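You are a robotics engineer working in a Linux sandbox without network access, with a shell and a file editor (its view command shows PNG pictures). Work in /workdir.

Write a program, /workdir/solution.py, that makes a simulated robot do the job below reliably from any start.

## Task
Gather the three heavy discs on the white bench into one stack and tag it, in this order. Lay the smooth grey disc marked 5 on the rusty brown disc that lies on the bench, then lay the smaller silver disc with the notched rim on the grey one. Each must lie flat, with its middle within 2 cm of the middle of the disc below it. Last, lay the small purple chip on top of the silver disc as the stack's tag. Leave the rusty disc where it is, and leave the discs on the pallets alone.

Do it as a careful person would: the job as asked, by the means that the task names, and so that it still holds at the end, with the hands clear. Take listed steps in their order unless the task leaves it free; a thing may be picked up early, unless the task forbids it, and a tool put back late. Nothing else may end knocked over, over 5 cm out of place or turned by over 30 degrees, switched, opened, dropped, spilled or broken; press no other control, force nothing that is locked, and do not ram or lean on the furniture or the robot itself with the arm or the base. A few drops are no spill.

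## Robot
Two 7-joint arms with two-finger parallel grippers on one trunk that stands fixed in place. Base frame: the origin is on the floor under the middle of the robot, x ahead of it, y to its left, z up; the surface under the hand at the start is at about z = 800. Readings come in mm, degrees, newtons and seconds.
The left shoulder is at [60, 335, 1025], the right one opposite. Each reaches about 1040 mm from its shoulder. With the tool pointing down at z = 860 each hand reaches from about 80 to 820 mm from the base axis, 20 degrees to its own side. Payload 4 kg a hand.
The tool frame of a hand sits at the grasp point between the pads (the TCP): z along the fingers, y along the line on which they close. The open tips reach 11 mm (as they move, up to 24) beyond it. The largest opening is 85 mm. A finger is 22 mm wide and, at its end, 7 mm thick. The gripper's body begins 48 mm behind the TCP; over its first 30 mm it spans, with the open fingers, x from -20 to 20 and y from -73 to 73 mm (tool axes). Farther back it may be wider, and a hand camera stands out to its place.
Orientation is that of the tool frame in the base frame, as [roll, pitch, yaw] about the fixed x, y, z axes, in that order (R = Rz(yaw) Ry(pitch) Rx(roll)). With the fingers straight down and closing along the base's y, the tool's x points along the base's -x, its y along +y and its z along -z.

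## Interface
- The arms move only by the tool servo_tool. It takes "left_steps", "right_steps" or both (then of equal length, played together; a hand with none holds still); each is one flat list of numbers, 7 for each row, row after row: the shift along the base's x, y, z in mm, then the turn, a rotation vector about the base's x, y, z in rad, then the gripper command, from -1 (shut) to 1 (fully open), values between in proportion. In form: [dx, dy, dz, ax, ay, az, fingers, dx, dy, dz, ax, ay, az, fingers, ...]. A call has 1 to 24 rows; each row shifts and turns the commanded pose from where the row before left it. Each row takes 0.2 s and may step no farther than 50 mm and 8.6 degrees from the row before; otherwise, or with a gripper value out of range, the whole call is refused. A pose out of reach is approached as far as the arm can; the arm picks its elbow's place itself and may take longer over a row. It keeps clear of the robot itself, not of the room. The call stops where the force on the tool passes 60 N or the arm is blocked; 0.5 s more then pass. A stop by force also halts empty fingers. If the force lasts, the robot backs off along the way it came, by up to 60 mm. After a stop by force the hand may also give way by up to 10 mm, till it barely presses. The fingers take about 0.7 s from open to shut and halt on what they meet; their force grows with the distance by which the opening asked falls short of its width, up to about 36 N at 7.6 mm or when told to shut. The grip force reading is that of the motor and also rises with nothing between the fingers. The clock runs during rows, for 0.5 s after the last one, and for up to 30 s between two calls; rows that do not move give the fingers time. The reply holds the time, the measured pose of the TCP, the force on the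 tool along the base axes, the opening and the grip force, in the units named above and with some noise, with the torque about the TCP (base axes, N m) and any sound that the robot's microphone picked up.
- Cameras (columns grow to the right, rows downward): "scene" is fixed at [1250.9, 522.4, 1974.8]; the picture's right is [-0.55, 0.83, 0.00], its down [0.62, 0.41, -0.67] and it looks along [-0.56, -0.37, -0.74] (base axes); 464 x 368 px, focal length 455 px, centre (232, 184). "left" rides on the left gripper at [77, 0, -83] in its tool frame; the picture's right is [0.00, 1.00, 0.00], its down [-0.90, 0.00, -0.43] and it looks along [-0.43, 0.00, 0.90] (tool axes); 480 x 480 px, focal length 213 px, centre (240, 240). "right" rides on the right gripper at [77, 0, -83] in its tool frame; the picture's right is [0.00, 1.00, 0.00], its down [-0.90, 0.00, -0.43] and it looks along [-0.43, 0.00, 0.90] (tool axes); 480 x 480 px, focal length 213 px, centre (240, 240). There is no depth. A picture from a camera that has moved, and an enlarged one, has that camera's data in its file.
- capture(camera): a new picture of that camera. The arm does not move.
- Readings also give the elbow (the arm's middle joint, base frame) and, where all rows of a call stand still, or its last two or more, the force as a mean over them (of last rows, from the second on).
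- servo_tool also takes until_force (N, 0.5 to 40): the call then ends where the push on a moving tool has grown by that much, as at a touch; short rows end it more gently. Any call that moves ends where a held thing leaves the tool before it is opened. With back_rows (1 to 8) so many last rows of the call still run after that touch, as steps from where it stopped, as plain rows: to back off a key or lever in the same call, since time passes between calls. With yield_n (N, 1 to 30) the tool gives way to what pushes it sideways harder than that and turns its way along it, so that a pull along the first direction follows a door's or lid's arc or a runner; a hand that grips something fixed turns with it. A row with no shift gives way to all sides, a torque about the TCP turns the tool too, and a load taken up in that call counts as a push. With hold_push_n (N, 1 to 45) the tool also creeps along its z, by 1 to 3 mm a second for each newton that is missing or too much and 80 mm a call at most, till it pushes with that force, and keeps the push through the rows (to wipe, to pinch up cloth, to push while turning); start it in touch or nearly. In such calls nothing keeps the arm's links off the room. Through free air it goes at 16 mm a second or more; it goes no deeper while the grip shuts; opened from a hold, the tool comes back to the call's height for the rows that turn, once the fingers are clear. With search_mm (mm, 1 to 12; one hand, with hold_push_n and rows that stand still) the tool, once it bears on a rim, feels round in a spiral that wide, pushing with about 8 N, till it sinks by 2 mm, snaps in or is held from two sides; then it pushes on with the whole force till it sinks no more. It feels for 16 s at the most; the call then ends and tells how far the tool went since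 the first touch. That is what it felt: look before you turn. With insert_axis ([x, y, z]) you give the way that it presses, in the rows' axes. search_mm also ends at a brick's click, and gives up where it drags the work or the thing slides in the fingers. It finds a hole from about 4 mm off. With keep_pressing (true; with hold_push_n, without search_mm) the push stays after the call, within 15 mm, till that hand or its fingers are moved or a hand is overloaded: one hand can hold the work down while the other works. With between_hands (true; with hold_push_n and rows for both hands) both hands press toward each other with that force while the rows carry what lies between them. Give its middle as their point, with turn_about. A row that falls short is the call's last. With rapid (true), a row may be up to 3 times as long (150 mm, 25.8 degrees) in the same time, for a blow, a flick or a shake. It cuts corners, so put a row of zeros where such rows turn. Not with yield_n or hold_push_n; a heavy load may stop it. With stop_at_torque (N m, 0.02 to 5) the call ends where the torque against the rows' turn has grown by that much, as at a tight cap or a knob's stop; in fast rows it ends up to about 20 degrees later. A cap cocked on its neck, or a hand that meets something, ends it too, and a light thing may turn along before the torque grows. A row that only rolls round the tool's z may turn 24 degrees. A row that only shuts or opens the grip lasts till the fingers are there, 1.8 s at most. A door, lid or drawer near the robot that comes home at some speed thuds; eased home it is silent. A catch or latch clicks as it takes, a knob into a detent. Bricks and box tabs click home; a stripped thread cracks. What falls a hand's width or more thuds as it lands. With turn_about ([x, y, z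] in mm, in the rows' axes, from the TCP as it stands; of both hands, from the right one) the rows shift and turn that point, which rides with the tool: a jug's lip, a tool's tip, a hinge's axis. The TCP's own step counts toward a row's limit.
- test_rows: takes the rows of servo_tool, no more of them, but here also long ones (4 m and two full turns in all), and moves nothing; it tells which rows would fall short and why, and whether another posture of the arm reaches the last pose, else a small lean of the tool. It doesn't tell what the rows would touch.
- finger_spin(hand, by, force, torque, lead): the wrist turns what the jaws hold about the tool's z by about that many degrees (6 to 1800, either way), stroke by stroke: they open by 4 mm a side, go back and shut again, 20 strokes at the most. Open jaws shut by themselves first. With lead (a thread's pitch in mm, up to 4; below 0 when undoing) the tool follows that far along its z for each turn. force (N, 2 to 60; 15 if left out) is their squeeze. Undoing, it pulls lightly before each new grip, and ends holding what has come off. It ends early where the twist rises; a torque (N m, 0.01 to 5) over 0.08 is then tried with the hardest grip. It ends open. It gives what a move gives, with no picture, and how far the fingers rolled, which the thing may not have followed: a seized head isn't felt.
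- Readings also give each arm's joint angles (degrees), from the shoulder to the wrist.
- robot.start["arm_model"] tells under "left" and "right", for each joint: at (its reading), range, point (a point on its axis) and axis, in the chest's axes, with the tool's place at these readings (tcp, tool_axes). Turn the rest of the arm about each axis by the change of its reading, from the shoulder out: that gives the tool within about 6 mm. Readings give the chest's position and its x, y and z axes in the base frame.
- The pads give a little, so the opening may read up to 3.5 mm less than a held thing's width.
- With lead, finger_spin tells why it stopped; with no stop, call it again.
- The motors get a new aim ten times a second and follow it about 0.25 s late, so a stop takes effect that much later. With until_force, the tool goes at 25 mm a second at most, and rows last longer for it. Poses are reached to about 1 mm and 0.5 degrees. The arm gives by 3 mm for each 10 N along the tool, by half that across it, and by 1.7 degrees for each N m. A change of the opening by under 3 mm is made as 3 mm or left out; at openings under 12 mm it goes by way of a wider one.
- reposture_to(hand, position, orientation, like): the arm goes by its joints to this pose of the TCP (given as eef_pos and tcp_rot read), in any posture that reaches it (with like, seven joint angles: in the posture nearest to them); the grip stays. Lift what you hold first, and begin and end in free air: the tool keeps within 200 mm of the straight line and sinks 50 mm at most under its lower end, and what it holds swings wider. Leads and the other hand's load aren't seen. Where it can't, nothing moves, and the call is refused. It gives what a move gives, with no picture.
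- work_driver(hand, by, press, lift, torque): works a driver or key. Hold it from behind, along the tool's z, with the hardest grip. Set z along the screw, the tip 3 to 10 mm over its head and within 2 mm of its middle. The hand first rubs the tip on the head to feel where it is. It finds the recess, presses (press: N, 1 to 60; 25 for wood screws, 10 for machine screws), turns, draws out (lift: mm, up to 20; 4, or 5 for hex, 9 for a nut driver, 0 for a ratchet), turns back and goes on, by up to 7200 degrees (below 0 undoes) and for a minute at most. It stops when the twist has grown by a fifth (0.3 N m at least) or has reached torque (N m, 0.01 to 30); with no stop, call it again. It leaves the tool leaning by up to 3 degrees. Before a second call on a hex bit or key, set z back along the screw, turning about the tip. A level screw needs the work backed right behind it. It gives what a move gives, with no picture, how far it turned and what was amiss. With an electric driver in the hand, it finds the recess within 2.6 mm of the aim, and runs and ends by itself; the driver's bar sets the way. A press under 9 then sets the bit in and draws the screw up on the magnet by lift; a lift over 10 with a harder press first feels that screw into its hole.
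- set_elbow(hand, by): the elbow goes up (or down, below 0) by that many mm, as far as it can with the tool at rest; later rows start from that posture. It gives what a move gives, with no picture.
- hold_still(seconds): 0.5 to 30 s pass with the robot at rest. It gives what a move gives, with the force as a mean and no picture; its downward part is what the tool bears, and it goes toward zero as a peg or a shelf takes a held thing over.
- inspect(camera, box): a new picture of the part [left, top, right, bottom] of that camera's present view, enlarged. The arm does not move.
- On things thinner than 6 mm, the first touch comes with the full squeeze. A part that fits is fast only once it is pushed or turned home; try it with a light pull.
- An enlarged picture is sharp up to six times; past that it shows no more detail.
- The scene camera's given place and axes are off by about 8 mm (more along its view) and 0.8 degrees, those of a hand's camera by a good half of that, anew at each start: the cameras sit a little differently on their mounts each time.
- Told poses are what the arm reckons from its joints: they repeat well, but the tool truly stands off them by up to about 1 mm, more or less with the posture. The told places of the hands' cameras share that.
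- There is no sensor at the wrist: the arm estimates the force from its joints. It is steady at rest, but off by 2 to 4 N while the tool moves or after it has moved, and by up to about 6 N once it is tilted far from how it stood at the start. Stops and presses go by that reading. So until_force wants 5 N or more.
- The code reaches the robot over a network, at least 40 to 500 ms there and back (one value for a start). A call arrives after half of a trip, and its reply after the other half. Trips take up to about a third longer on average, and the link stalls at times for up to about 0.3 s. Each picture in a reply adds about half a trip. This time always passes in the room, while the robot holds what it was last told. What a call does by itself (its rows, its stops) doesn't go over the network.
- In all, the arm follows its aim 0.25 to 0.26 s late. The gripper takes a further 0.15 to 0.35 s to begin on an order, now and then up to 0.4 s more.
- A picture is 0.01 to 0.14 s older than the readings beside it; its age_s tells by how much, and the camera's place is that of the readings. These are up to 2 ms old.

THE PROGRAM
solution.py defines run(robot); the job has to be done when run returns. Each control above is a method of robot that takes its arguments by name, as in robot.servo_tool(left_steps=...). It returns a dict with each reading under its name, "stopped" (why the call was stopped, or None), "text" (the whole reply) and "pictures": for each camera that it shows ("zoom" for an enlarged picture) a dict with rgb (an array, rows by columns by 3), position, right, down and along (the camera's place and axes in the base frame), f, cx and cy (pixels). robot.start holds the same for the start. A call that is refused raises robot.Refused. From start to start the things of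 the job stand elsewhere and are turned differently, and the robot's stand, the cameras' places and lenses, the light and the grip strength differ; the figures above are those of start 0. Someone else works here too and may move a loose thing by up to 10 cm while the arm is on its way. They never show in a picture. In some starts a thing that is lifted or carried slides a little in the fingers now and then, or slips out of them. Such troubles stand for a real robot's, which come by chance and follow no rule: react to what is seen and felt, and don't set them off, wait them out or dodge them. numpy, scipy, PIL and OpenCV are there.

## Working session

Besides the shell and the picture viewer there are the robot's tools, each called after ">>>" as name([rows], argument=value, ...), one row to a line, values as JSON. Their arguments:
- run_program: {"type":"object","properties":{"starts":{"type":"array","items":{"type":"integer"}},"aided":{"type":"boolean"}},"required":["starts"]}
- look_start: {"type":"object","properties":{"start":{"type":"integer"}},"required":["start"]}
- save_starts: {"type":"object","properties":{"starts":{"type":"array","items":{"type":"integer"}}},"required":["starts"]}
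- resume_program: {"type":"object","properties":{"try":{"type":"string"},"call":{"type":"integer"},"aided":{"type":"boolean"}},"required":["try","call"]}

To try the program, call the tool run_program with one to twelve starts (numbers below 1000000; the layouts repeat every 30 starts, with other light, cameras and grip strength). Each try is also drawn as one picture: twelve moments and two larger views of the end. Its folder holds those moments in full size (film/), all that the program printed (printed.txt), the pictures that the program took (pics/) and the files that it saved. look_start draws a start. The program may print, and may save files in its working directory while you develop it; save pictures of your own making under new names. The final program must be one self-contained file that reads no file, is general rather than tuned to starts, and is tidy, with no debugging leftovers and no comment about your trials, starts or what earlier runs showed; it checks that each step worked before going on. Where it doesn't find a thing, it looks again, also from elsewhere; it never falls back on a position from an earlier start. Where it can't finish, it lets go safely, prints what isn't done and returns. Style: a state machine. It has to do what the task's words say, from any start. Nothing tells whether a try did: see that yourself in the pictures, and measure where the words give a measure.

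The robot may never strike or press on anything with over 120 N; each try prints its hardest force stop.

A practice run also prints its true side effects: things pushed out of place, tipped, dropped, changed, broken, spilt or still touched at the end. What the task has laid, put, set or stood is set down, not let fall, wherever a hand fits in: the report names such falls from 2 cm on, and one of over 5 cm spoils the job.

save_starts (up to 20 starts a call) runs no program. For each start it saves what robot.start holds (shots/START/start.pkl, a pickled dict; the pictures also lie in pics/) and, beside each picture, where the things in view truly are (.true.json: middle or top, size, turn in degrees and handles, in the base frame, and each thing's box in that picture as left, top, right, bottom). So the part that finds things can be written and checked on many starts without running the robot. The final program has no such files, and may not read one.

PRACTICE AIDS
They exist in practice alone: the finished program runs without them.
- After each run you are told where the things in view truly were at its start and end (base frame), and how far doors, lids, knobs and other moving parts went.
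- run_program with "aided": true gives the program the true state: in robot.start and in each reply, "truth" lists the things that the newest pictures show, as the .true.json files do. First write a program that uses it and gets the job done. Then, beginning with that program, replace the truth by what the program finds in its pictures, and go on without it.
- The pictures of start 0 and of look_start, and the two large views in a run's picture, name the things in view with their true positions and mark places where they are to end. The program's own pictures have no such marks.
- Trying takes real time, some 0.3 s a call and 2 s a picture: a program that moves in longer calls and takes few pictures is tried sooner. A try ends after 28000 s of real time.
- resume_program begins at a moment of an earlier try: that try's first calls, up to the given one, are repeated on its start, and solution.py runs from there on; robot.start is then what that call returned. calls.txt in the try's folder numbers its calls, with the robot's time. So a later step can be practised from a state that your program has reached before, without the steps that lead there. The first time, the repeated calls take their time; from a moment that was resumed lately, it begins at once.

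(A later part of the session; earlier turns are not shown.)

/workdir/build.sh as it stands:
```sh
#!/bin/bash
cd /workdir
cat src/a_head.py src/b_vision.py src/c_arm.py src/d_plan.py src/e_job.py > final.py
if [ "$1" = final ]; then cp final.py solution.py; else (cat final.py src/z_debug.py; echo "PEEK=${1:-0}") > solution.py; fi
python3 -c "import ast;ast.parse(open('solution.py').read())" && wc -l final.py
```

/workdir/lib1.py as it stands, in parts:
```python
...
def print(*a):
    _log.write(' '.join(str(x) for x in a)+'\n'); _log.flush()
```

```bash
cd /workdir; sed -e 's/| pla[^|]*//' runs/012_start0/log.txt | cut -c1-200 | head -150
```

```text
SURVEY 1 t6
    look 0 left 490,300,1150 q -54,22,-86,83,29,82,150 | ste 669,-243,809 t0 | rus 600,65,809 t0 | tur 650,-488,808 t0 
    look 1 right 490,-300,1150 q -53,22,-85,82,29,82,151 | ste 669,-243,809 t0 | rus 600,65,809 t0 | tur 650,-488,808 t0 
      chip ('470,452', 800.0, np.float64(15.0), ('-6,5', 2))
CALIBRATE 1 t13 rust 599,63 grey 666,-245 silv 645,-489
    look 2 left 564,81,1020 q 1,50,-67,58,45,95,154 | ste 669,-243,809 t0 | rus 600,65,809 t0 | tur 650,-488,808 t0 
      saw rust 0.74 599,71 err -1.5,5.5,0.0
    look 3 left 562,88,935 q -2,54,-66,70,48,84,149 | ste 669,-243,809 t0 | rus 600,65,809 t0 | tur 650,-488,808 t0 
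      saw rust 0.56 599,69 err -0.8,4.4,0.0
    look 4 left 564,88,935 q 3,47,-48,70,34,77,72 | ste 669,-243,809 t0 | rus 600,65,809 t0 | tur 650,-488,808 t0 
      saw rust 0.53 598,63 err -2.4,-2.0,0.0
    look 5 left 562,81,935 q 12,42,-28,70,20,72,-3 | ste 669,-243,809 t0 | rus 600,65,809 t0 | tur 650,-488,808 t0 
      saw rust 0.50 603,61 err 3.2,-3.6,0.0
      mount -0.5,3.3,7.9 0.08,-0.44,-0.00 scatter 0.52
      saw rust 0.83 601,66 err 0.6,1.1,0.0
    look 6 right 606,-479,1020 q -39,49,-64,57,43,94,155 | ste 669,-243,809 t0 | rus 600,65,809 t0 | tur 650,-488,808 t0 
      saw silv 0.89 646,-490 err -4.3,-2.0,0.0
    look 7 right 607,-480,935 q -42,54,-63,68,46,83,151 | ste 669,-243,809 t0 | rus 600,65,809 t0 | tur 650,-488,808 t0 
      saw silv 0.74 645,-491 err -4.7,-2.6,0.0
    look 8 right 607,-481,936 q -36,47,-45,68,32,77,74 | ste 669,-243,809 t0 | rus 600,65,809 t0 | tur 650,-488,808 t0 
      saw silv 0.70 648,-483 err -2.1,4.5,0.0
    look 9 right 610,-474,935 q -27,43,-25,68,17,73,-1 | ste 669,-243,809 t0 | rus 600,65,809 t0 | tur 650,-488,808 t0 
      saw silv 0.60 655,-485 err 5.3,3.0,0.0
      mount 4.8,5.1,1.0 0.22,-0.31,-0.13 scatter 1.03
      saw silv 0.75 651,-488 err 0.8,-0.4,0.0
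STAGE 1 t47 rust 601,66 grey 666,-245 silv 651,-488
    plan right side 150 lean 0 16 -0.3
    look 10 right 612,-215,912 q -18,64,-80,71,62,90,10 | ste 669,-243,809 t0 | rus 600,65,809 t0 | tur 650,-488,808 t0 
      saw grey 0.80 669,-243 err 0.3,-0.2,0.0
      r t56 p 616.5,-212.0,849.6 e 0.1,0.7,0.3 er -0.2,0.0,0.0 F -1,0,-2 T 0.1,-0.2,-0.1 g 85.1/0 q -18,69,-78,74,66,85,8 
      r t58 p 616.9,-213.2,817.0 e 0.5,-0.5,-0.3 er 0.2,0.2,0.0 F -0,-1,0 T 0.1,-0.0,-0.2 g 85.1/0 q -18,71,-76,76,68,82,7 
      r t60 p 616.9,-212.9,817.3 e 0.0,0.3,0.3 er 0.2,-0.4,-0.1 F 1,1,-1 T -0.0,-0.0,-0.1 g 71.0/36 q -19,71,-76,76,68,81,7 
      r t65 p 437.3,-95.7,816.5 e 4.7,-6.4,-0.8 er -0.5,-0.6,-0.6 F 8,-8,-2 T 0.2,-0.2,-0.3 g 70.3/34 q -8,64,-77,104,67,73,-30 
         truth ste 489,-127,809 t0 rus 600,65,809 t0 tur 650,-488,808 t0 pla 476,447,801 t0
      r t66 p 436.3,-94.3,816.6 e 2.9,-7.6,-1.5 er -0.6,-0.5,-0.7 F 5,-9,-2 T 0.1,-0.2,-0.5 g 70.3/34 q -8,64,-77,104,67,73,-30 
         truth ste 488,-126,809 t0 rus 600,65,809 t0 tur 650,-488,808 t0 pla 476,447,801 t0
      r t68 p 436.1,-94.7,816.6 e 0.0,0.4,-0.7 er -0.4,-0.6,-0.4 F 2,4,-2 T 0.0,-0.2,-0.6 g 70.3/34 q -8,64,-77,104,67,73,-30 
         truth ste 488,-126,809 t0 rus 600,65,809 t0 tur 650,-488,808 t0 pla 476,447,801 t0
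      r t70 p 436.1,-94.7,816.6 e 0.0,0.4,-0.7 er -0.4,-0.6,-0.4 F 1,-0,-2 T 0.3,0.2,-0.1 g 85.1/0 q -8,64,-77,104,67,73,-29 
         truth ste 488,-126,809 t0 rus 600,65,809 t0 tur 650,-488,808 t0 pla 476,447,801 t0
    look 11 right 434,-94,912 q -10,56,-84,97,57,82,-23 | ste 488,-126,809 t0 | rus 600,65,809 t0 | tur 650,-488,808 t0 
      saw grey 0.75 488,-126 err 0.3,-0.1,0.0
STAGE 1 t74 rust 601,66 grey 488,-126 silv 651,-488
LEAN 1 t74 rust 601,66 grey 488,-126 silv 651,-488
    plan right side 60 lean 0 8 1.6
    look 12 right 520,-72,912 q -5,70,-94,79,71,98,73 | ste 488,-126,809 t0 | rus 600,65,809 t0 | tur 650,-488,808 t0 
      saw grey 0.77 488,-125 err -0.2,0.5,0.0
      r t81 p 518.7,-74.0,849.3 e 0.1,-1.3,-0.0 er -0.1,-0.0,0.2 F -1,0,0 T 0.1,0.2,-0.1 g 85.1/0 q -6,75,-91,84,75,93,71 
      r t84 p 518.5,-72.1,817.0 e -0.1,0.6,-0.3 er -0.1,-0.0,0.2 F 0,-0,-0 T 0.1,0.1,0.1 g 85.1/0 q -6,77,-89,86,77,90,70 
      r t86 p 518.4,-73.7,817.9 e -0.1,-1.6,0.9 er -0.5,-0.2,0.1 F -2,-2,-0 T -0.7,0.6,0.3 g 71.0/34 q -6,78,-89,86,78,91,70 
      r t88 p 516.8,-73.9,844.7 e 0.7,3.2,-4.6 er -0.9,1.2,-0.4 F 0,0,-1 T 0.1,0.3,-0.1 g 24.1/2 q -12,76,-94,93,79,85,67 stopped in row 9 (right hand): the held thing left the tool; the commanded pos
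         truth ste 488,-125,809 t0 rus 600,65,809 t0 tur 650,-488,808 t0 pla 476,447,801 t0
    look 13 right 511,-86,938 q -13,68,-100,88,71,92,70 | ste 488,-125,809 t0 | rus 600,65,809 t0 | tur 650,-488,808 t0 
      saw grey 0.81 487,-125 err -0.6,0.3,0.0
      saw rust 0.85 601,64 err 1.2,-0.6,0.0
STAGE 1 t93 rust 601,64 grey 487,-125 silv 651,-488
LEAN 1 t93 rust 601,64 grey 487,-125 silv 651,-488
    plan right side 59 lean 0 8 1.6
    look 14 right 518,-72,913 q -5,69,-94,80,70,97,72 | ste 488,-125,809 t0 | rus 600,65,809 t0 | tur 650,-488,808 t0 
      saw grey 0.74 488,-124 err -0.4,0.7,0.0
      r t98 p 519.5,-72.3,849.0 e 0.4,-0.3,-0.3 er -0.1,0.2,-0.2 F -0,0,-2 T -0.0,0.0,-0.0 g 85.1/0 q -5,75,-90,84,75,92,70 
      r t101 p 518.7,-72.0,817.2 e -0.4,-0.0,-0.1 er -0.1,0.3,-0.2 F -0,0,0 T 0.1,0.2,0.0 g 85.1/0 q -6,77,-88,86,77,89,69 
      r t103 p 518.9,-73.1,818.0 e 0.2,-1.1,0.8 er -0.4,-0.2,0.6 F 3,-4,1 T -0.8,0.8,0.6 g 70.3/35 q -6,77,-89,86,77,90,69 
      r t106 p 515.8,-77.3,842.4 e -0.7,-1.0,-6.9 er -0.7,0.3,0.3 F 2,-2,-25 T -0.0,-0.0,0.3 g 70.3/35 q -12,77,-94,95,80,84,66 
         truth ste 486,-127,824 t9 rus 600,65,809 t0 tur 650,-488,808 t0 pla 476,447,801 t0
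      r t109 p 547.8,-24.1,844.4 e -0.9,-1.4,-4.9 er -0.1,0.2,-0.5 F -3,-3,-25 T -0.0,-0.1,-0.3 g 70.3/35 q -5,77,-91,84,80,84,69 
         truth ste 517,-73,825 t10 rus 600,65,809 t0 tur 650,-488,808 t0 pla 476,447,801 t0
      r t111 p 548.2,-21.6,836.0 e 0.1,1.1,1.4 er -0.2,0.0,-0.3 F 0,2,-17 T -0.7,0.0,0.2 g 70.3/35 q -2,78,-91,80,80,88,70 
         truth ste 517,-72,820 t7 rus 600,65,809 t0 tur 650,-488,808 t0 pla 476,447,801 t0
      r t114 p 547.4,-21.7,836.9 e -0.7,1.0,2.3 er -0.3,0.1,-0.3 F -0,0,-0 T 0.0,0.1,-0.1 g 85.1/0 q -2,78,-91,80,80,88,70 
         truth ste 516,-72,820 t7 rus 600,65,809 t0 tur 650,-488,808 t0 pla 476,447,801 t0
    look 15 right 542,-29,931 q -2,70,-96,76,74,94,72 | ste 516,-72,820 t7 | rus 600,65,809 t0 | tur 650,-488,808 t0 
      saw grey 0.77 516,-71 err -0.2,0.6,-0.3
      saw rust 0.74 600,64 err 0.2,-0.6,0.0
SLIDE 1 t117 rust 600,64 grey 516,-71 silv 651,-488
    plan right side -122 lean 0 13 0.2
    look 16 right 478,-133,916 q -19,70,-101,99,71,92,65 | ste 516,-72,820 t7 | rus 600,65,809 t0 | tur 650,-488,808 t0 
      saw grey 0.75 517,-71 err 0.7,0.5,-0.3
      r t122 p 482.1,-126.8,854.0 e -0.1,0.2,0.3 er 0.0,-0.1,-0.1 F -1,-1,-0 T 0.2,-0.3,-0.1 g 85.1/0 q -18,75,-96,102,77,87,62 
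      r t125 p 484.0,-124.5,821.6 e -0.1,-0.5,-0.3 er -0.0,-0.2,-0.1 F 1,-0,-1 T 0.1,0.1,0.2 g 85.1/0 q -18,78,-94,104,81,85,62 
      r t127 p 484.0,-123.2,822.3 e 0.0,1.3,0.7 er 0.6,-0.3,0.7 F -1,1,-1 T 0.7,-0.4,0.4 g 70.3/35 q -18,78,-94,104,81,85,62 
      r t130 p 483.5,-122.2,836.8 e -1.5,0.4,-5.2 er 0.5,-0.2,0.2 F -0,4,-17 T 0.6,-0.4,0.3 g 70.3/34 q -14,76,-93,97,75,90,64 
         truth ste 516,-71,828 t0 rus 600,65,809 t0 tur 650,-488,808 t0 pla 476,447,801 t0
      r t133 p 514.1,-79.7,851.3 e -57.1,-97.4,14.4 er -0.6,0.1,-0.4 F 4,3,10 T 0.1,-0.0,-0.1 g 0.0/29 q -6,75,-91,85,75,93,68 stopped in row 9 (right hand): the held thing left the tool; the commande
         truth ste 530,-54,822 t8 rus 600,65,809 t0 tur 650,-488,808 t0 pla 476,447,801 t0
    look 17 right 511,-82,937 q -5,68,-96,79,69,100,71 | ste 530,-54,822 t8 | rus 600,65,809 t0 | tur 650,-488,808 t0 
      saw grey 0.78 531,-53 err 0.9,-0.1,-0.5
SLIDE 1 t137 rust 600,64 grey 531,-53 silv 651,-488
    plan right side -120 lean 0 12 0.2
    look 18 right 494,-118,916 q -17,70,-101,96,72,91,68 | ste 530,-54,822 t8 | rus 600,65,809 t0 | tur 650,-488,808 t0 
      saw grey 0.74 531,-53 err 0.9,-0.1,-0.5
      r t142 p 497.3,-110.5,853.8 e -0.3,0.5,-0.6 er -0.1,-0.1,-0.1 F -1,-0,-0 T 0.2,-0.1,0.1 g 85.1/0 q -16,76,-96,99,78,87,66 
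      r t144 p 499.5,-107.6,823.5 e -0.2,-0.2,0.8 er -0.1,-0.1,-0.1 F -0,0,-1 T 0.1,0.0,0.1 g 85.1/0 q -16,78,-93,100,81,84,65 
      r t146 p 500.6,-107.5,823.8 e 1.1,0.1,0.3 er 0.5,-0.1,0.3 F 1,1,-1 T 0.2,-0.1,-0.1 g 71.6/35 q -16,78,-94,100,81,84,65 
      r t149 p 499.6,-105.5,837.2 e -1.0,0.3,-3.9 er 0.7,-0.3,-0.2 F 0,-1,-12 T 0.6,0.1,-0.1 g 71.3/35 q -11,76,-92,93,76,90,68 
         truth ste 530,-53,827 t0 rus 600,65,809 t0 tur 650,-488,808 t0 pla 476,447,801 t0
      r t155 p 571.2,12.7,837.3 e -1.2,-4.3,0.3 er -0.0,-0.2,-0.3 F -4,-7,-1 T -0.4,0.1,-0.4 g 71.0/33 q 8,78,-88,62,79,94,79 
         truth ste 603,64,828 t0 rus 601,66,809 t0 tur 650,-488,808 t0 pla 476,447,801 t0
      r t156 p 571.2,13.2,837.3 e 0.6,-2.8,1.3 er 0.1,-0.4,-0.4 F -0,-6,0 T -0.2,0.3,0.0 g 71.0/33 q 8,78,-88,63,79,94,78 
         truth ste 603,65,828 t0 rus 601,66,809 t0 tur 650,-488,808 t0 pla 476,447,801 t0
      r t158 p 571.2,13.2,837.2 e -0.5,0.2,1.0 er 0.2,-0.4,-0.5 F -2,-3,-1 T 1.3,-0.7,-0.5 g 71.0/34 q 8,78,-88,63,79,94,78 
         truth ste 603,65,828 t0 rus 601,66,809 t0 tur 650,-488,808 t0 pla 476,447,801 t0
      r t160 p 570.3,12.7,836.1 e -1.4,-0.3,-0.1 er -0.3,0.2,-0.5 F -0,0,-0 T -0.1,0.1,-0.2 g 85.1/0 q 8,78,-88,62,78,94,79 
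         truth ste 603,65,828 t0 rus 601,66,809 t0 tur 650,-488,808 t0 pla 476,447,801 t0
    look 19 right 569,13,930 q 11,70,-90,54,74,102,83 | ste 603,65,828 t0 | rus 601,66,809 t0 | tur 650,-488,808 t0 
      saw grey 0.77 604,64 err 0.6,-0.5,-1.0
STAGE 2 t163 rust 600,64 grey 604,64 silv 651,-488
    plan right side 105 lean 0 26 -0.2
    look 20 right 637,-434,915 q -38,66,-82,64,65,94,-11 | ste 603,65,828 t0 | rus 601,66,809 t0 | tur 650,-488,808 t0 
      saw silv 0.67 650,-488 err 0.2,-0.3,0.0
      r t172 p 636.2,-434.2,851.8 e 0.6,-0.3,0.1 er 0.4,0.0,0.2 F -0,-0,-1 T 0.1,0.2,-0.3 g 76.6/0 q -39,71,-80,70,68,88,-13 
      r t174 p 635.1,-433.8,819.6 e -0.5,0.1,-0.1 er -0.3,0.1,0.2 F -1,0,-2 T 0.1,-0.1,0.0 g 76.6/0 q -39,73,-78,72,70,84,-14 
      r t176 p 635.4,-434.2,819.9 e 0.3,-0.4,0.3 er -0.1,-0.1,-0.4 F -1,-1,0 T 0.0,-0.0,-0.0 g 61.1/35 q -39,73,-78,72,70,84,-15 
      r t182 p 530.6,-118.3,819.3 e 11.1,-32.9,-0.4 er -0.7,-0.3,-0.2 F 2,-10,5 T -0.7,-0.7,-0.5 g 60.7/34 q -10,68,-76,88,68,79,-58 
         truth ste 603,65,828 t0 rus 601,66,809 t0 tur 545,-171,808 t0 pla 476,447,801 t0
      r t184 p 521.6,-89.5,819.0 e 2.1,-4.1,-0.7 er -0.6,-0.3,-0.1 F 2,-6,-1 T -0.5,-0.2,-0.2 g 60.7/34 q -7,68,-76,87,68,79,-60 
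         truth ste 603,65,828 t0 rus 601,66,809 t0 tur 537,-143,808 t0 pla 476,447,801 t0
      r t185 p 521.6,-89.5,819.0 e 0.0,0.2,-0.7 er -0.6,-0.3,-0.1 F 1,-0,0 T -1.0,-0.1,-0.0 g 60.7/34 q -7,68,-76,87,68,79,-60 
         truth ste 603,65,828 t0 rus 601,66,809 t0 tur 537,-143,808 t0 pla 476,447,801 t0
      r t188 p 521.1,-88.2,819.3 e -0.5,1.5,-0.4 er 0.2,0.1,-0.0 F 0,-1,-1 T 0.2,0.1,-0.1 g 76.6/0 q -7,69,-77,87,67,79,-60 
         truth ste 603,65,828 t0 rus 601,66,809 t0 tur 537,-143,808 t0 pla 476,447,801 t0
    look 21 right 521,-87,914 q -7,61,-82,81,60,87,-56 | ste 603,65,828 t0 | rus 601,66,809 t0 | tur 537,-143,808 t0 
      saw silv 0.52 537,-143 err -0.1,-0.3,0.0
STAGE 2 t192 rust 600,64 grey 604,64 silv 537,-143
LEAN 2 t192 rust 600,64 grey 604,64 silv 537,-143
    plan right side 72 lean 0 8 0.0
    look 22 right 553,-89,915 q -6,71,-95,74,73,100,91 | ste 603,65,828 t0 | rus 601,66,809 t0 | tur 537,-143,808 t0 
      saw silv 0.62 537,-143 err -0.0,-0.1,0.0
      r t200 p 555.1,-89.3,851.8 e 0.9,0.2,0.1 er -0.1,-0.2,0.3 F -0,-0,0 T 0.2,0.2,-0.1 g 76.6/0 q -6,77,-93,79,78,95,90 
      r t203 p 553.8,-89.3,819.8 e -0.4,0.2,0.1 er 0.4,0.2,-0.2 F 0,-1,0 T 0.2,0.1,-0.1 g 76.6/0 q -7,79,-91,80,79,92,88 
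      r t204 p 553.6,-89.7,820.3 e -0.2,-0.4,0.5 er -0.2,0.1,-0.1 F -2,-2,2 T 0.4,0.1,-0.1 g 61.7/36 q -7,79,-90,80,79,92,88 
      r t209 p 550.8,-100.8,862.1 e 0.2,-0.2,-2.4 er -0.1,0.0,-0.0 F -1,-2,-19 T 0.2,0.1,-0.1 g 61.1/35 q -20,81,-101,93,81,84,87 
         truth ste 603,65,828 t0 rus 601,66,809 t0 tur 537,-148,833 t17 pla 476,447,801 t0
      r t211 p 551.0,-100.3,861.3 e 0.6,0.2,-1.2 er -0.5,0.2,0.1 F -1,-2,-18 T 0.1,0.1,-0.1 g 61.1/35 q -20,81,-100,93,81,84,87 
         truth ste 603,65,828 t0 rus 601,66,809 t0 tur 537,-148,833 t17 pla 476,447,801 t0
      r t214 p 573.2,-33.3,862.2 e 0.7,-1.0,-2.3 er -0.2,0.1,-0.0 F -1,-3,-18 T 0.3,0.1,-0.1 g 61.1/35 q -10,81,-99,83,82,84,88 
         truth ste 603,65,828 t0 rus 601,66,809 t0 tur 559,-81,833 t17 pla 476,447,801 t0
      r t216 p 572.3,-33.2,862.1 e 1.0,-0.1,-0.3 er -0.2,-0.0,0.3 F 1,-1,-16 T 0.2,0.1,-0.0 g 61.1/35 q -10,81,-99,84,82,83,88 
         truth ste 603,65,828 t0 rus 601,66,809 t0 tur 558,-81,833 t17 pla 476,447,801 t0
      r t218 p 573.6,-31.6,857.3 e 0.6,0.6,2.2 er -0.2,0.1,-0.0 F 0,3,-9 T -0.2,0.2,-0.1 g 61.1/35 q -8,80,-98,81,82,85,88 
         truth ste 603,65,828 t0 rus 601,66,809 t0 tur 559,-80,830 t15 pla 476,447,801 t0
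      r t220 p 573.0,-31.7,857.4 e 0.0,0.5,2.3 er -0.3,0.2,0.1 F -0,0,1 T 0.1,0.1,-0.2 g 75.9/0 q -8,80,-98,81,82,85,88 
         truth ste 603,65,828 t0 rus 601,66,809 t0 tur 559,-81,830 t15 pla 476,447,801 t0
    look 23 right 566,-54,948 q -10,73,-103,78,75,92,90 | ste 603,65,828 t0 | rus 601,66,809 t0 | tur 559,-81,830 t15 
      saw silv 0.45 560,-79 err -0.1,0.4,-0.2
      saw grey 0.73 604,65 err 0.6,-0.4,-1.0
SLIDE 2 t224 rust 600,64 grey 604,65 silv 560,-79
    plan right side -107 lean 0 12 0.1
    look 24 right 535,-160,920 q -26,76,-106,94,74,90,92 | ste 603,65,828 t0 | rus 601,66,809 t0 | tur 559,-81,830 t15 
      saw silv 0.53 560,-78 err 0.3,0.8,-0.1
```

View /workdir/runs/012_start0/film.png

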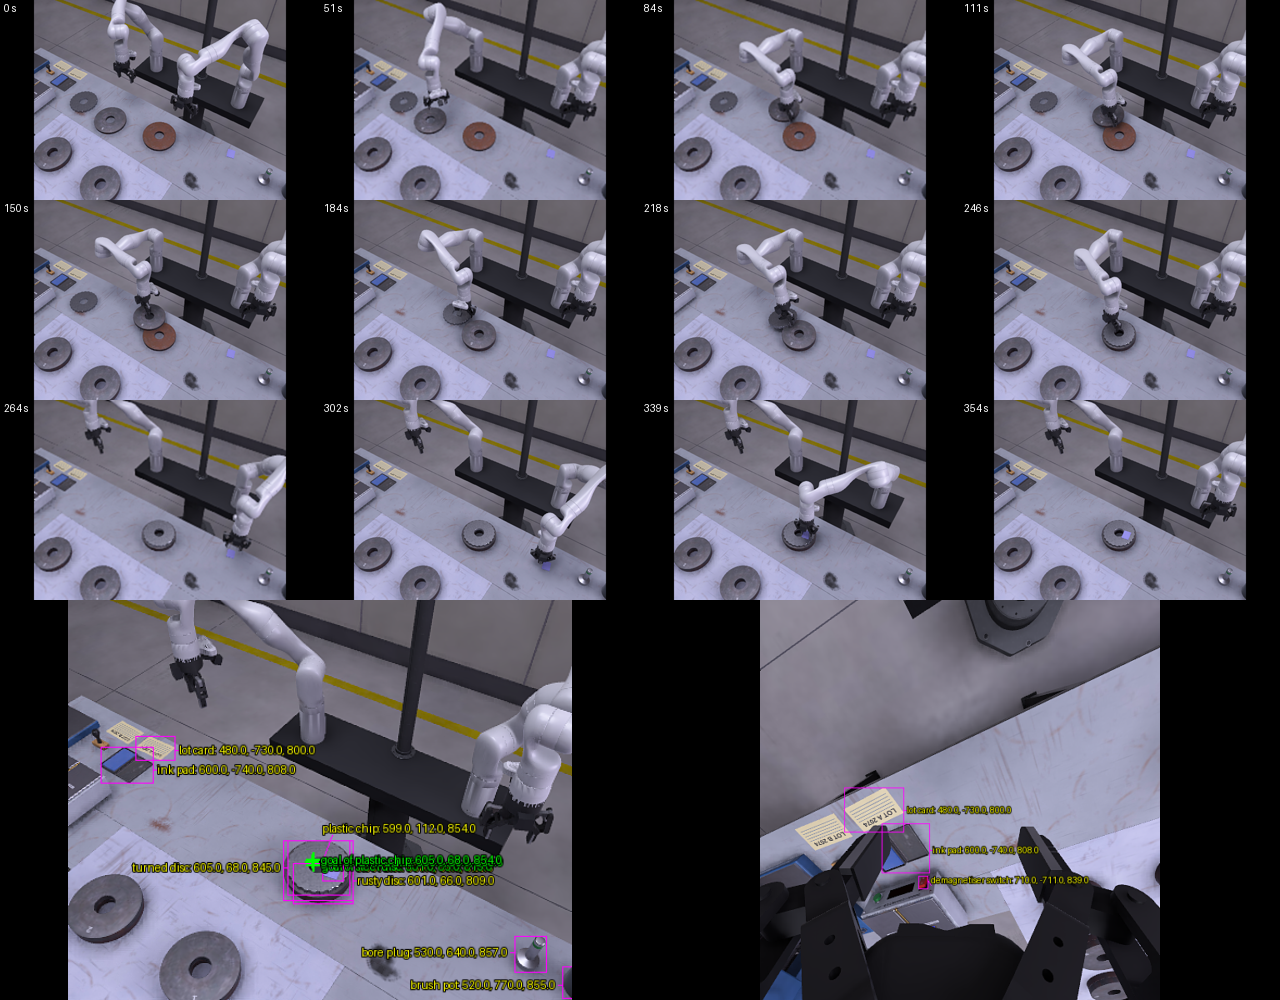

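```bash
cd /workdir; sed -e 's/ ste .*rus[^t]*t0//' runs/012_start0/log.txt | cut -c1-170 | tail -n +151
```

```text
      saw grey 0.68 605,66 err 1.8,0.7,-1.0
      r t229 p 540.0,-142.7,859.4 e 0.1,0.5,-0.1 er 0.3,0.1,-0.1 F 1,-1,-0 T 0.2,0.2,0.1 g 75.9/0 q -25,81,-102,96,80,86,89 
      r t232 p 542.2,-135.7,829.0 e -0.1,-0.2,0.5 er -0.2,-0.2,-0.2 F 0,-0,-1 T 0.1,0.1,0.1 g 75.9/0 q -24,84,-99,97,83,84,88 
      r t234 p 542.3,-135.7,829.3 e 0.1,0.0,0.3 er 0.1,-0.1,0.0 F 3,2,-0 T -0.1,0.1,-0.2 g 61.7/35 q -24,84,-99,97,83,84,88 
      r t238 p 542.9,-134.4,857.7 e -0.5,-2.3,-4.2 er 0.4,-0.0,-0.1 F -2,-6,-9 T 0.5,-0.1,0.1 g 61.7/35 q -13,77,-95,85,77,96,90 
         truth tur 559,-81,844 t1 pla 476,447,801 t0
      r t240 p 543.4,-132.4,857.9 e -0.4,-2.6,-3.8 er 0.5,-0.1,-0.3 F -2,-6,-8 T 0.5,-0.2,-0.1 g 61.7/35 q -13,77,-95,85,77,96,89 
         truth tur 559,-79,844 t1 pla 476,447,801 t0
      r t245 p 589.4,14.2,859.1 e -0.1,-1.8,0.8 er 0.1,0.1,-0.2 F -3,-3,-1 T -0.4,-0.1,-0.5 g 61.1/35 q 10,78,-91,56,80,98,96 
         truth tur 605,68,845 t0 pla 476,447,801 t0
      r t247 p 589.3,14.3,858.9 e 1.0,0.7,2.2 er 0.4,-0.2,-0.3 F 1,1,1 T -0.5,-0.1,-0.4 g 61.1/35 q 10,78,-91,56,80,97,96 
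         truth tur 605,68,845 t0 pla 476,447,801 t0
      r t248 p 589.3,14.3,858.7 e -0.4,-0.1,1.2 er 0.6,0.0,-0.3 F -1,-1,4 T -0.3,0.0,-0.1 g 61.1/35 q 10,78,-91,56,80,97,96 
         truth tur 605,68,845 t0 pla 476,447,801 t0
      r t250 p 589.5,13.7,857.0 e -0.2,-0.7,-0.5 er 0.1,0.2,0.1 F -0,-0,-1 T 0.1,0.0,-0.1 g 77.2/0 q 10,78,-91,56,80,97,97 
         truth tur 605,68,845 t0 pla 476,447,801 t0
    look 25 right 589,13,952 q 13,70,-92,46,77,105,102 | | tur 605,68,845 t0 | pla 476,447,801 t0
      saw silv 0.57 606,68 err 0.9,0.1,-1.0
PICK_CHIP 3 t254 rust 600,64 grey 605,66 silv 606,68
    look 26 left 470,452,905 q -55,40,-61,101,39,64,146 | | tur 605,68,845 t0 | pla 476,447,801 t0
      chip ('477,448', 800.0, np.float64(12.0), ('1,1', -1))
      l t264 p 477.1,447.6,879.1 e 0.1,-0.4,0.3 er 0.0,-0.1,0.3 F 1,1,1 T -0.1,-0.0,0.0 g 58.4/0 q -53,42,-60,102,42,61,145 
      l t266 p 476.8,448.2,826.7 e -0.2,0.2,-0.1 er -0.1,0.1,-0.2 F 0,0,0 T 0.2,-0.1,0.2 g 58.4/0 q -50,47,-55,105,47,54,142 
      l t268 p 477.4,448.0,819.3 e 0.4,0.0,8.5 er -0.0,0.1,-0.2 F -1,-0,0 T 0.2,-0.1,0.2 g 58.4/0 q -50,48,-54,106,48,53,141 stopped in row 7 (left hand): the force on th
      l t269 p 476.5,448.3,822.7 e -0.5,0.3,-0.2 er 0.1,-0.2,0.1 F -1,0,-0 T 0.2,-0.2,0.1 g 58.4/0 q -50,47,-54,106,48,53,141 
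      l t271 p 477.1,447.6,823.9 e 0.6,-0.7,1.2 er 0.0,-0.1,0.0 F 1,-1,2 T 0.2,0.0,-0.1 g 0.0/27 q -50,47,-54,106,48,53,141 
  !! Setback('the fingers did not close on the chip')
RECOVER 3 t271 rust 600,64 grey 605,66 silv 606,68
SURVEY 3 t276 rust 600,64 grey 605,66 silv 606,68
    look 27 left 490,300,1150 q -52,19,-80,82,25,81,154 | | tur 605,68,845 t0 | pla 553,483,801 t0
    look 28 right 490,-299,1150 q -50,36,-104,82,47,94,135 | | tur 605,68,845 t0 | pla 553,483,801 t0
      chip ('554,483', 800.0, np.float64(18.0), ('1,0', 0))
CALIBRATE 3 t283 rust 600,64 grey 605,66 silv 606,68
PICK_CHIP 3 t283 rust 600,64 grey 605,66 silv 606,68
    look 29 left 554,483,906 q -48,48,-58,83,42,72,147 | | tur 605,68,845 t0 | pla 553,483,801 t0
      chip ('554,484', 800.0, np.float64(18.0), ('1,1', 0))
      l t293 p 554.0,483.6,878.9 e 0.0,-0.4,0.1 er -0.2,-0.2,0.2 F -0,2,-1 T -0.3,-0.3,0.1 g 58.1/0 q -47,50,-57,85,43,68,146 
      l t295 p 554.1,483.8,827.3 e 0.1,-0.2,0.5 er 0.3,0.1,-0.3 F 0,0,0 T -0.0,-0.1,0.1 g 58.1/0 q -46,54,-53,88,47,63,144 
      l t297 p 554.5,484.2,819.6 e 0.5,0.2,8.8 er 0.2,0.1,-0.3 F 1,1,1 T -0.0,0.1,0.0 g 58.1/0 q -46,55,-54,88,48,63,143 stopped in row 8 (left hand): the force on the to
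      l t298 p 553.6,483.5,822.6 e -0.4,-0.5,-0.6 er -0.1,-0.3,0.2 F 2,1,-1 T -0.1,0.3,-0.1 g 58.1/0 q -46,55,-54,88,48,62,142 
      l t300 p 553.6,483.5,822.8 e 0.0,0.0,0.2 er 0.0,0.0,0.0 F 2,0,-1 T -0.0,0.3,-0.0 g 39.9/36 q -46,55,-54,88,48,62,142 
LAY_CHIP 3 t300 rust 600,64 grey 605,66 silv 606,68
      l t302 p 561.9,421.8,833.6 e -38.6,309.5,-50.4 er 0.2,0.6,0.2 F 0,1,-2 T -0.1,-0.1,0.2 g 22.4/1 q -39,53,-54,88,46,64,136 stopped in row 5 (left hand): the held thi
         truth tur 605,68,845 t0 pla 555,456,801 t0
  !! Setback('the chip slipped out')
RECOVER 3 t302 rust 600,64 grey 605,66 silv 606,68
      l t304 p 562.0,421.7,833.6 e 0.1,-0.1,0.0 er 0.0,0.0,0.0 F 1,1,-1 T -0.1,-0.0,0.2 g 37.0/0 q -39,53,-54,88,46,64,136 
         truth tur 605,68,845 t0 pla 555,456,801 t0
SURVEY 3 t308 rust 600,64 grey 605,66 silv 606,68
    look 30 left 489,299,1150 q -54,20,-83,83,27,81,153 | | tur 605,68,845 t0 | pla 555,456,801 t0
    look 31 right 490,-299,1150 q -50,36,-104,83,47,94,135 | | tur 605,68,845 t0 | pla 555,456,801 t0
      chip ('556,456', 800.0, np.float64(12.0), ('1,0', 0))
CALIBRATE 3 t315 rust 600,64 grey 605,66 silv 606,67
PICK_CHIP 3 t315 rust 600,64 grey 605,66 silv 606,67
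    look 32 left 556,456,906 q -46,49,-61,84,44,73,148 | | tur 605,68,845 t0 | pla 555,456,801 t0
      chip ('556,457', 800.0, np.float64(12.0), ('1,1', 0))
      l t325 p 555.2,456.9,878.9 e -0.8,-0.1,0.1 er 0.0,-0.1,0.2 F -1,1,-1 T -0.1,-0.2,0.1 g 58.1/0 q -46,51,-59,86,46,69,147 
      l t327 p 556.3,457.0,826.9 e 0.3,0.0,0.1 er -0.1,-0.1,-0.3 F -0,2,0 T -0.2,-0.2,0.2 g 58.1/0 q -45,55,-57,89,50,64,144 
      l t329 p 556.5,456.8,819.3 e 0.5,-0.2,8.5 er -0.1,-0.1,-0.3 F 0,2,1 T -0.2,-0.1,0.1 g 58.4/0 q -44,56,-56,89,50,63,144 stopped in row 7 (left hand): the force on th
      l t330 p 556.1,457.4,823.1 e 0.1,0.4,0.2 er 0.4,0.2,0.2 F -0,1,-0 T 0.0,-0.1,0.1 g 58.1/0 q -44,55,-56,89,50,64,144 
      l t332 p 556.1,457.3,823.1 e 0.0,-0.1,0.0 er 0.0,0.0,0.0 F -0,1,0 T 0.0,-0.1,0.0 g 39.9/36 q -44,55,-56,89,50,64,144 
LAY_CHIP 3 t332 rust 600,64 grey 605,66 silv 606,67
      l t338 p 600.0,111.7,883.7 e -0.5,-0.3,-0.3 er -0.1,-0.0,0.2 F -1,0,-1 T 0.1,-0.2,0.0 g 39.9/36 q -2,56,-54,69,44,76,118 
         truth tur 605,68,845 t0 pla 599,112,863 t1
      l t339 p 599.9,111.7,881.4 e -0.6,-0.3,-0.6 er -0.1,-0.0,0.2 F -1,0,-0 T 0.1,-0.1,0.1 g 39.9/36 q -2,56,-54,69,44,75,118 
         truth tur 605,68,845 t0 pla 599,112,860 t1
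      l t342 p 599.9,111.5,876.0 e -0.6,-0.5,10.0 er -0.1,-0.0,0.2 F 0,1,1 T -0.0,0.1,0.1 g 39.9/36 q -2,56,-54,69,44,75,118 stopped in row 7 (left hand): the force on th
         truth tur 605,68,845 t0 pla 599,112,855 t1
      l t343 p 599.9,111.5,876.0 e 0.0,0.0,-0.3 er 0.0,0.0,0.0 F 0,1,0 T -0.0,0.0,0.1 g 39.9/36 q -2,56,-54,69,44,75,118 
         truth tur 605,68,845 t0 pla 599,112,855 t1
      l t345 p 599.9,111.5,876.1 e 0.0,0.0,-0.2 er 0.0,0.0,0.0 F 0,1,0 T -0.0,0.0,0.1 g 54.1/0 q -2,56,-54,69,44,75,118 
         truth tur 605,68,845 t0 pla 599,112,854 t0
    look 33 left 600,112,971 q -0,51,-55,60,40,86,123 | | tur 605,68,845 t0 | pla 599,112,854 t0
      chip ('600,113', 852.0, np.float64(12.0), ('1,1', 0))
FINISH 3 t349 rust 600,64 grey 605,66 silv 606,67
RECOVER 3 t349 rust 600,64 grey 605,66 silv 606,67
```

```bash
cd /workdir; ./build.sh 0; cat > sm.py <<'E'
import sys,glob,re
for pat in sys.argv[1:]:
  for d in sorted(glob.glob(f'runs/{pat}*')):
    L=open(d+'/log.txt').read().split('\n'); out=[]; errs=[]; sc=[]; grip=[]; cal=False
    for l in L:
        m=re.match(r'([A-Z_]+) (\d) t(\d+)',l)
        if m:
            if m[1]!='CALIBRATE': out.append(m[1][:4].lower()+(m[2] if m[1]=='STAGE' else ''))
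            cal=m[1]=='CALIBRATE'; t=m[3]
        elif l.startswith('    plan'): w=l.split(); out[-1]+='(%s%s)'%(w[1][0],w[5] if w[5]!='0' else '')
        elif 'held thi' in l: out.append('SLIP')
        elif l.startswith('  !!'): out.append('!!'+l[13:75])
        elif 'MISS' in l: out.append('MISS')
        elif 'stopped' in l and 'force on t' not in l: out.append('STOP:'+l.split('hand):')[-1][:30])
        elif 'saw' in l and not cal:
            w=l.split(); sc.append((float(w[2]),w[1]))
            if w[-1]!='None': e=[float(x) for x in w[-1].split(',')]; errs.append((round((e[0]**2+e[1]**2)**.5,1),w[1]))
        m=re.search(r'g (6\d|7[01])\.\d/(\d+)',l)
        if m and int(m[2])>5: grip.append(int(m[2]))
    print(d[5:],'t',t,'grip',grip and sorted(grip)[len(grip)//2],'err',sorted(errs)[-2:],'score',sorted(sc)[:2]); print('    ',*out)
E
python3 sm.py 012
```

```text
1033 final.py
012_start0 t 349 grip 35 err [(1.3, 'rust'), (1.9, 'grey')] score [(0.45, 'silv'), (0.52, 'silv')]
     surv stag1(r) stag1 lean(r) SLIP stag1 lean(r) slid(r) SLIP slid(r) stag2(r) stag2 lean(r) slid(r) pick !!'the fingers did not close on the chip') reco surv pick lay_ SLIP !!'the chip slipped out') reco surv pick lay_ fini reco
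```

>>> run_program(starts=[16,5,9,1,14,104], aided=true)

```text
start 16: the program ran to its end; ended at 296 s after 142 calls; force stops 0; side effects: none; picture: runs/013_start16/film.png
truly, at the start (base frame, mm): steel disc middle [676.0, -183.0, 809.0], turned 96.0 degrees; rusty disc middle [741.0, 79.0, 809.0], turned 171.0 degrees; turned disc middle [712.0, -442.0, 808.0], turned 41.0 degrees; plastic chip middle [511.0, 275.0, 801.0], turned 68.0 degrees
truly, at the end (base frame, mm): steel disc middle [742.0, 78.0, 828.0], turned 98.0 degrees; rusty disc middle [741.0, 79.0, 809.0], turned 171.0 degrees; turned disc middle [744.0, 72.0, 845.0], turned 40.0 degrees; plastic chip middle [711.0, 102.0, 854.0], turned 99.0 degrees; lot card middle [530.0, -680.0, 800.0], its own corners [[489.0, -619.0, 800.0], [495.0, -745.0, 800.0], [571.0, -742.0, 800.0], [564.0, -615.0, 801.0]], 100% lying open; ink pad middle [650.0, -690.0, 808.0], turned 0.0 degrees
truly, parts that move: demagnetiser switch turns from 8 (shut) to -8 (open) degrees: 8 at the start, 8 to 8 on the way, 8 at the end
Setback: there is no place to lift the grey disc from.
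The discs are stacked and tagged.

start 5: the program ran to its end; ended at 282 s after 137 calls; force stops 0; side effects: none; picture: runs/013_start5/film.png
truly, at the start (base frame, mm): steel disc middle [635.0, -167.0, 809.0], turned -111.0 degrees; rusty disc middle [687.0, 125.0, 809.0], turned -166.0 degrees; turned disc middle [552.0, -463.0, 808.0], turned -74.0 degrees; plastic chip middle [554.0, 352.0, 801.0], turned 7.0 degrees
truly, at the end (base frame, mm): steel disc middle [687.0, 118.0, 828.0], turned -113.0 degrees; rusty disc middle [687.0, 125.0, 809.0], turned -166.0 degrees; turned disc middle [688.0, 116.0, 845.0], turned -72.0 degrees; plastic chip middle [607.0, 348.0, 801.0], turned 10.0 degrees; bore plug middle [580.0, 640.0, 857.0], turned -90.0 degrees; oiling brush middle [570.0, 798.0, 909.0], turned -90.0 degrees; lot card middle [530.0, -730.0, 800.0], its own corners [[489.0, -669.0, 800.0], [495.0, -795.0, 800.0], [571.0, -792.0, 800.0], [564.0, -665.0, 801.0]], 100% lying open; brush pot middle [570.0, 770.0, 855.0], turned -90.0 degrees
truly, parts that move: demagnetiser switch turns from 8 (shut) to -8 (open) degrees: 8 at the start, 8 to 8 on the way, 8 at the end; magnet knob turns from -55 (shut) to 55 (open) degrees: -55 at the start, -55 to -55 on the way, -55 at the end
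Setback: the fingers did not close on the chip.
The discs are stacked and tagged.

start 9: the program ran to its end; ended at 288 s after 161 calls; force stops 0; side effects: none; picture: runs/013_start9/film.png
truly, at the start (base frame, mm): steel disc middle [749.0, -136.0, 809.0], turned -157.0 degrees; rusty disc middle [680.0, 120.0, 809.0], turned -90.0 degrees; turned disc middle [729.0, -410.0, 808.0], turned 16.0 degrees; plastic chip middle [520.0, 375.0, 801.0], turned -70.0 degrees
truly, at the end (base frame, mm): steel disc middle [680.0, 120.0, 828.0], turned -157.0 degrees; rusty disc middle [681.0, 121.0, 809.0], turned -90.0 degrees; turned disc middle [680.0, 125.0, 845.0], turned 18.0 degrees; plastic chip middle [537.0, 381.0, 801.0], turned -69.0 degrees; bore plug middle [580.0, 690.0, 857.0], turned -90.0 degrees; lot card middle [530.0, -680.0, 800.0], its own corners [[489.0, -619.0, 800.0], [495.0, -745.0, 800.0], [571.0, -742.0, 800.0], [564.0, -615.0, 801.0]], 100% lying open; ink pad middle [650.0, -690.0, 808.0], turned 0.0 degrees; brush pot middle [570.0, 820.0, 855.0], turned -90.0 degrees
truly, parts that move: demagnetiser switch turns from 8 (shut) to -8 (open) degrees: 8 at the start, 8 to 8 on the way, 8 at the end
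Setback: the fingers did not close on the chip.
The discs are stacked and tagged.

start 1: the program ran to its end; ended at 216 s after 114 calls; force stops 0; side effects: none; picture: runs/013_start1/film.png
truly, at the start (base frame, mm): steel disc middle [623.0, -51.0, 809.0], turned -106.0 degrees; rusty disc middle [752.0, 203.0, 809.0], turned -80.0 degrees; turned disc middle [579.0, -395.0, 808.0], turned 78.0 degrees; plastic chip middle [677.0, 551.0, 801.0], turned -2.0 degrees
truly, at the end (base frame, mm): steel disc middle [623.0, -51.0, 809.0], turned -106.0 degrees; rusty disc middle [752.0, 203.0, 809.0], turned -80.0 degrees; turned disc middle [579.0, -395.0, 808.0], turned 78.0 degrees; plastic chip middle [677.0, 551.0, 801.0], turned -2.0 degrees; lot card middle [530.0, -630.0, 800.0], its own corners [[489.0, -569.0, 800.0], [495.0, -695.0, 800.0], [571.0, -691.0, 800.0], [565.0, -565.0, 801.0]], 100% lying open; bore plug middle [580.0, 740.0, 857.0], turned -90.0 degrees; ink pad middle [650.0, -640.0, 808.0], turned 0.0 degrees; demagnetiser switch middle [760.0, -611.0, 839.0], turned to 8.0 degrees (shut 8.0, open -8.0); lot card middle [530.0, -790.0, 801.0], its own corners [[494.0, -725.0, 800.0], [490.0, -852.0, 800.0], [566.0, -855.0, 800.0], [570.0, -728.0, 800.0]], 100% lying open
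truly, parts that move: demagnetiser switch turns from 8 (shut) to -8 (open) degrees: 8 at the start, 8 to 8 on the way, 8 at the end
Setback: the grey disc is not where it was.
Setback: the grey disc is not where it was.
Setback: the grey disc is not where it was.
Setback: the grey disc is not where it was.
Setback: the grey disc is not where it was.
Setback: the grey disc is not where it was.
Setback: the grey disc is not where it was.
Setback: the grey disc is not where it was.
Setback: the grey disc is not where it was.
Not done: laying the grey disc on the stack, laying the silver disc on the stack, tagging the stack with the chip.

start 14: the program ran to its end; ended at 252 s after 135 calls; force stops 0; side effects: none; picture: runs/013_start14/film.png
truly, at the start (base frame, mm): steel disc middle [462.0, -142.0, 809.0], turned -100.0 degrees; rusty disc middle [552.0, 115.0, 809.0], turned 33.0 degrees; turned disc middle [555.0, -480.0, 808.0], turned -81.0 degrees; plastic chip middle [591.0, 318.0, 801.0], turned -156.0 degrees
truly, at the end (base frame, mm): steel disc middle [549.0, 116.0, 828.0], turned -96.0 degrees; rusty disc middle [552.0, 115.0, 809.0], turned 33.0 degrees; turned disc middle [550.0, 117.0, 845.0], turned -83.0 degrees; plastic chip middle [557.0, 163.0, 854.0], turned -156.0 degrees; lot card middle [430.0, -730.0, 800.0], its own corners [[389.0, -669.0, 800.0], [395.0, -795.0, 800.0], [471.0, -792.0, 800.0], [464.0, -665.0, 801.0]], 100% lying open; demagnetiser switch middle [659.0, -711.0, 839.0], turned to 8.0 degrees (shut 8.0, open -8.0); ink pad middle [550.0, -740.0, 808.0], turned 0.0 degrees
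truly, parts that move: demagnetiser switch turns from 8 (shut) to -8 (open) degrees: 8 at the start, 8 to 8 on the way, 8 at the end; magnet knob turns from -55 (shut) to 55 (open) degrees: -55 at the start, -55 to -55 on the way, -55 at the end
The discs are stacked and tagged.

start 104: the program ran to its end; ended at 270 s after 131 calls; force stops 0; side effects: none; picture: runs/013_start104/film.png
truly, at the start (base frame, mm): steel disc middle [462.0, -142.0, 809.0], turned -100.0 degrees; rusty disc middle [552.0, 115.0, 809.0], turned 33.0 degrees; turned disc middle [555.0, -480.0, 808.0], turned -81.0 degrees; plastic chip middle [591.0, 318.0, 801.0], turned -156.0 degrees
truly, at the end (base frame, mm): steel disc middle [553.0, 118.0, 828.0], turned -99.0 degrees; rusty disc middle [552.0, 115.0, 809.0], turned 33.0 degrees; turned disc middle [557.0, 119.0, 845.0], turned -84.0 degrees; plastic chip middle [568.0, 165.0, 854.0], turned -156.0 degrees; bore plug middle [480.0, 640.0, 857.0], turned -90.0 degrees; oiling brush middle [470.0, 798.0, 909.0], turned -90.0 degrees; lot card middle [430.0, -730.0, 800.0], its own corners [[389.0, -669.0, 800.0], [395.0, -795.0, 800.0], [471.0, -792.0, 800.0], [464.0, -665.0, 801.0]], 100% lying open; brush pot middle [470.0, 770.0, 855.0], turned -90.0 degrees; magnet knob middle [641.0, 701.0, 833.0], turned to -55.0 degrees (shut -55.0, open 55.0); hand magnet middle [680.0, 700.0, 868.0], turned -90.0 degrees; demagnetiser switch middle [659.0, -711.0, 839.0], turned to 8.0 degrees (shut 8.0, open -8.0); ink pad middle [550.0, -740.0, 808.0], turned 0.0 degrees
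truly, parts that move: magnet knob turns from -55 (shut) to 55 (open) degrees: -55 at the start, -55 to -55 on the way, -55 at the end; demagnetiser switch turns from 8 (shut) to -8 (open) degrees: 8 at the start, 8 to 8 on the way, 8 at the end
The discs are stacked and tagged.
```

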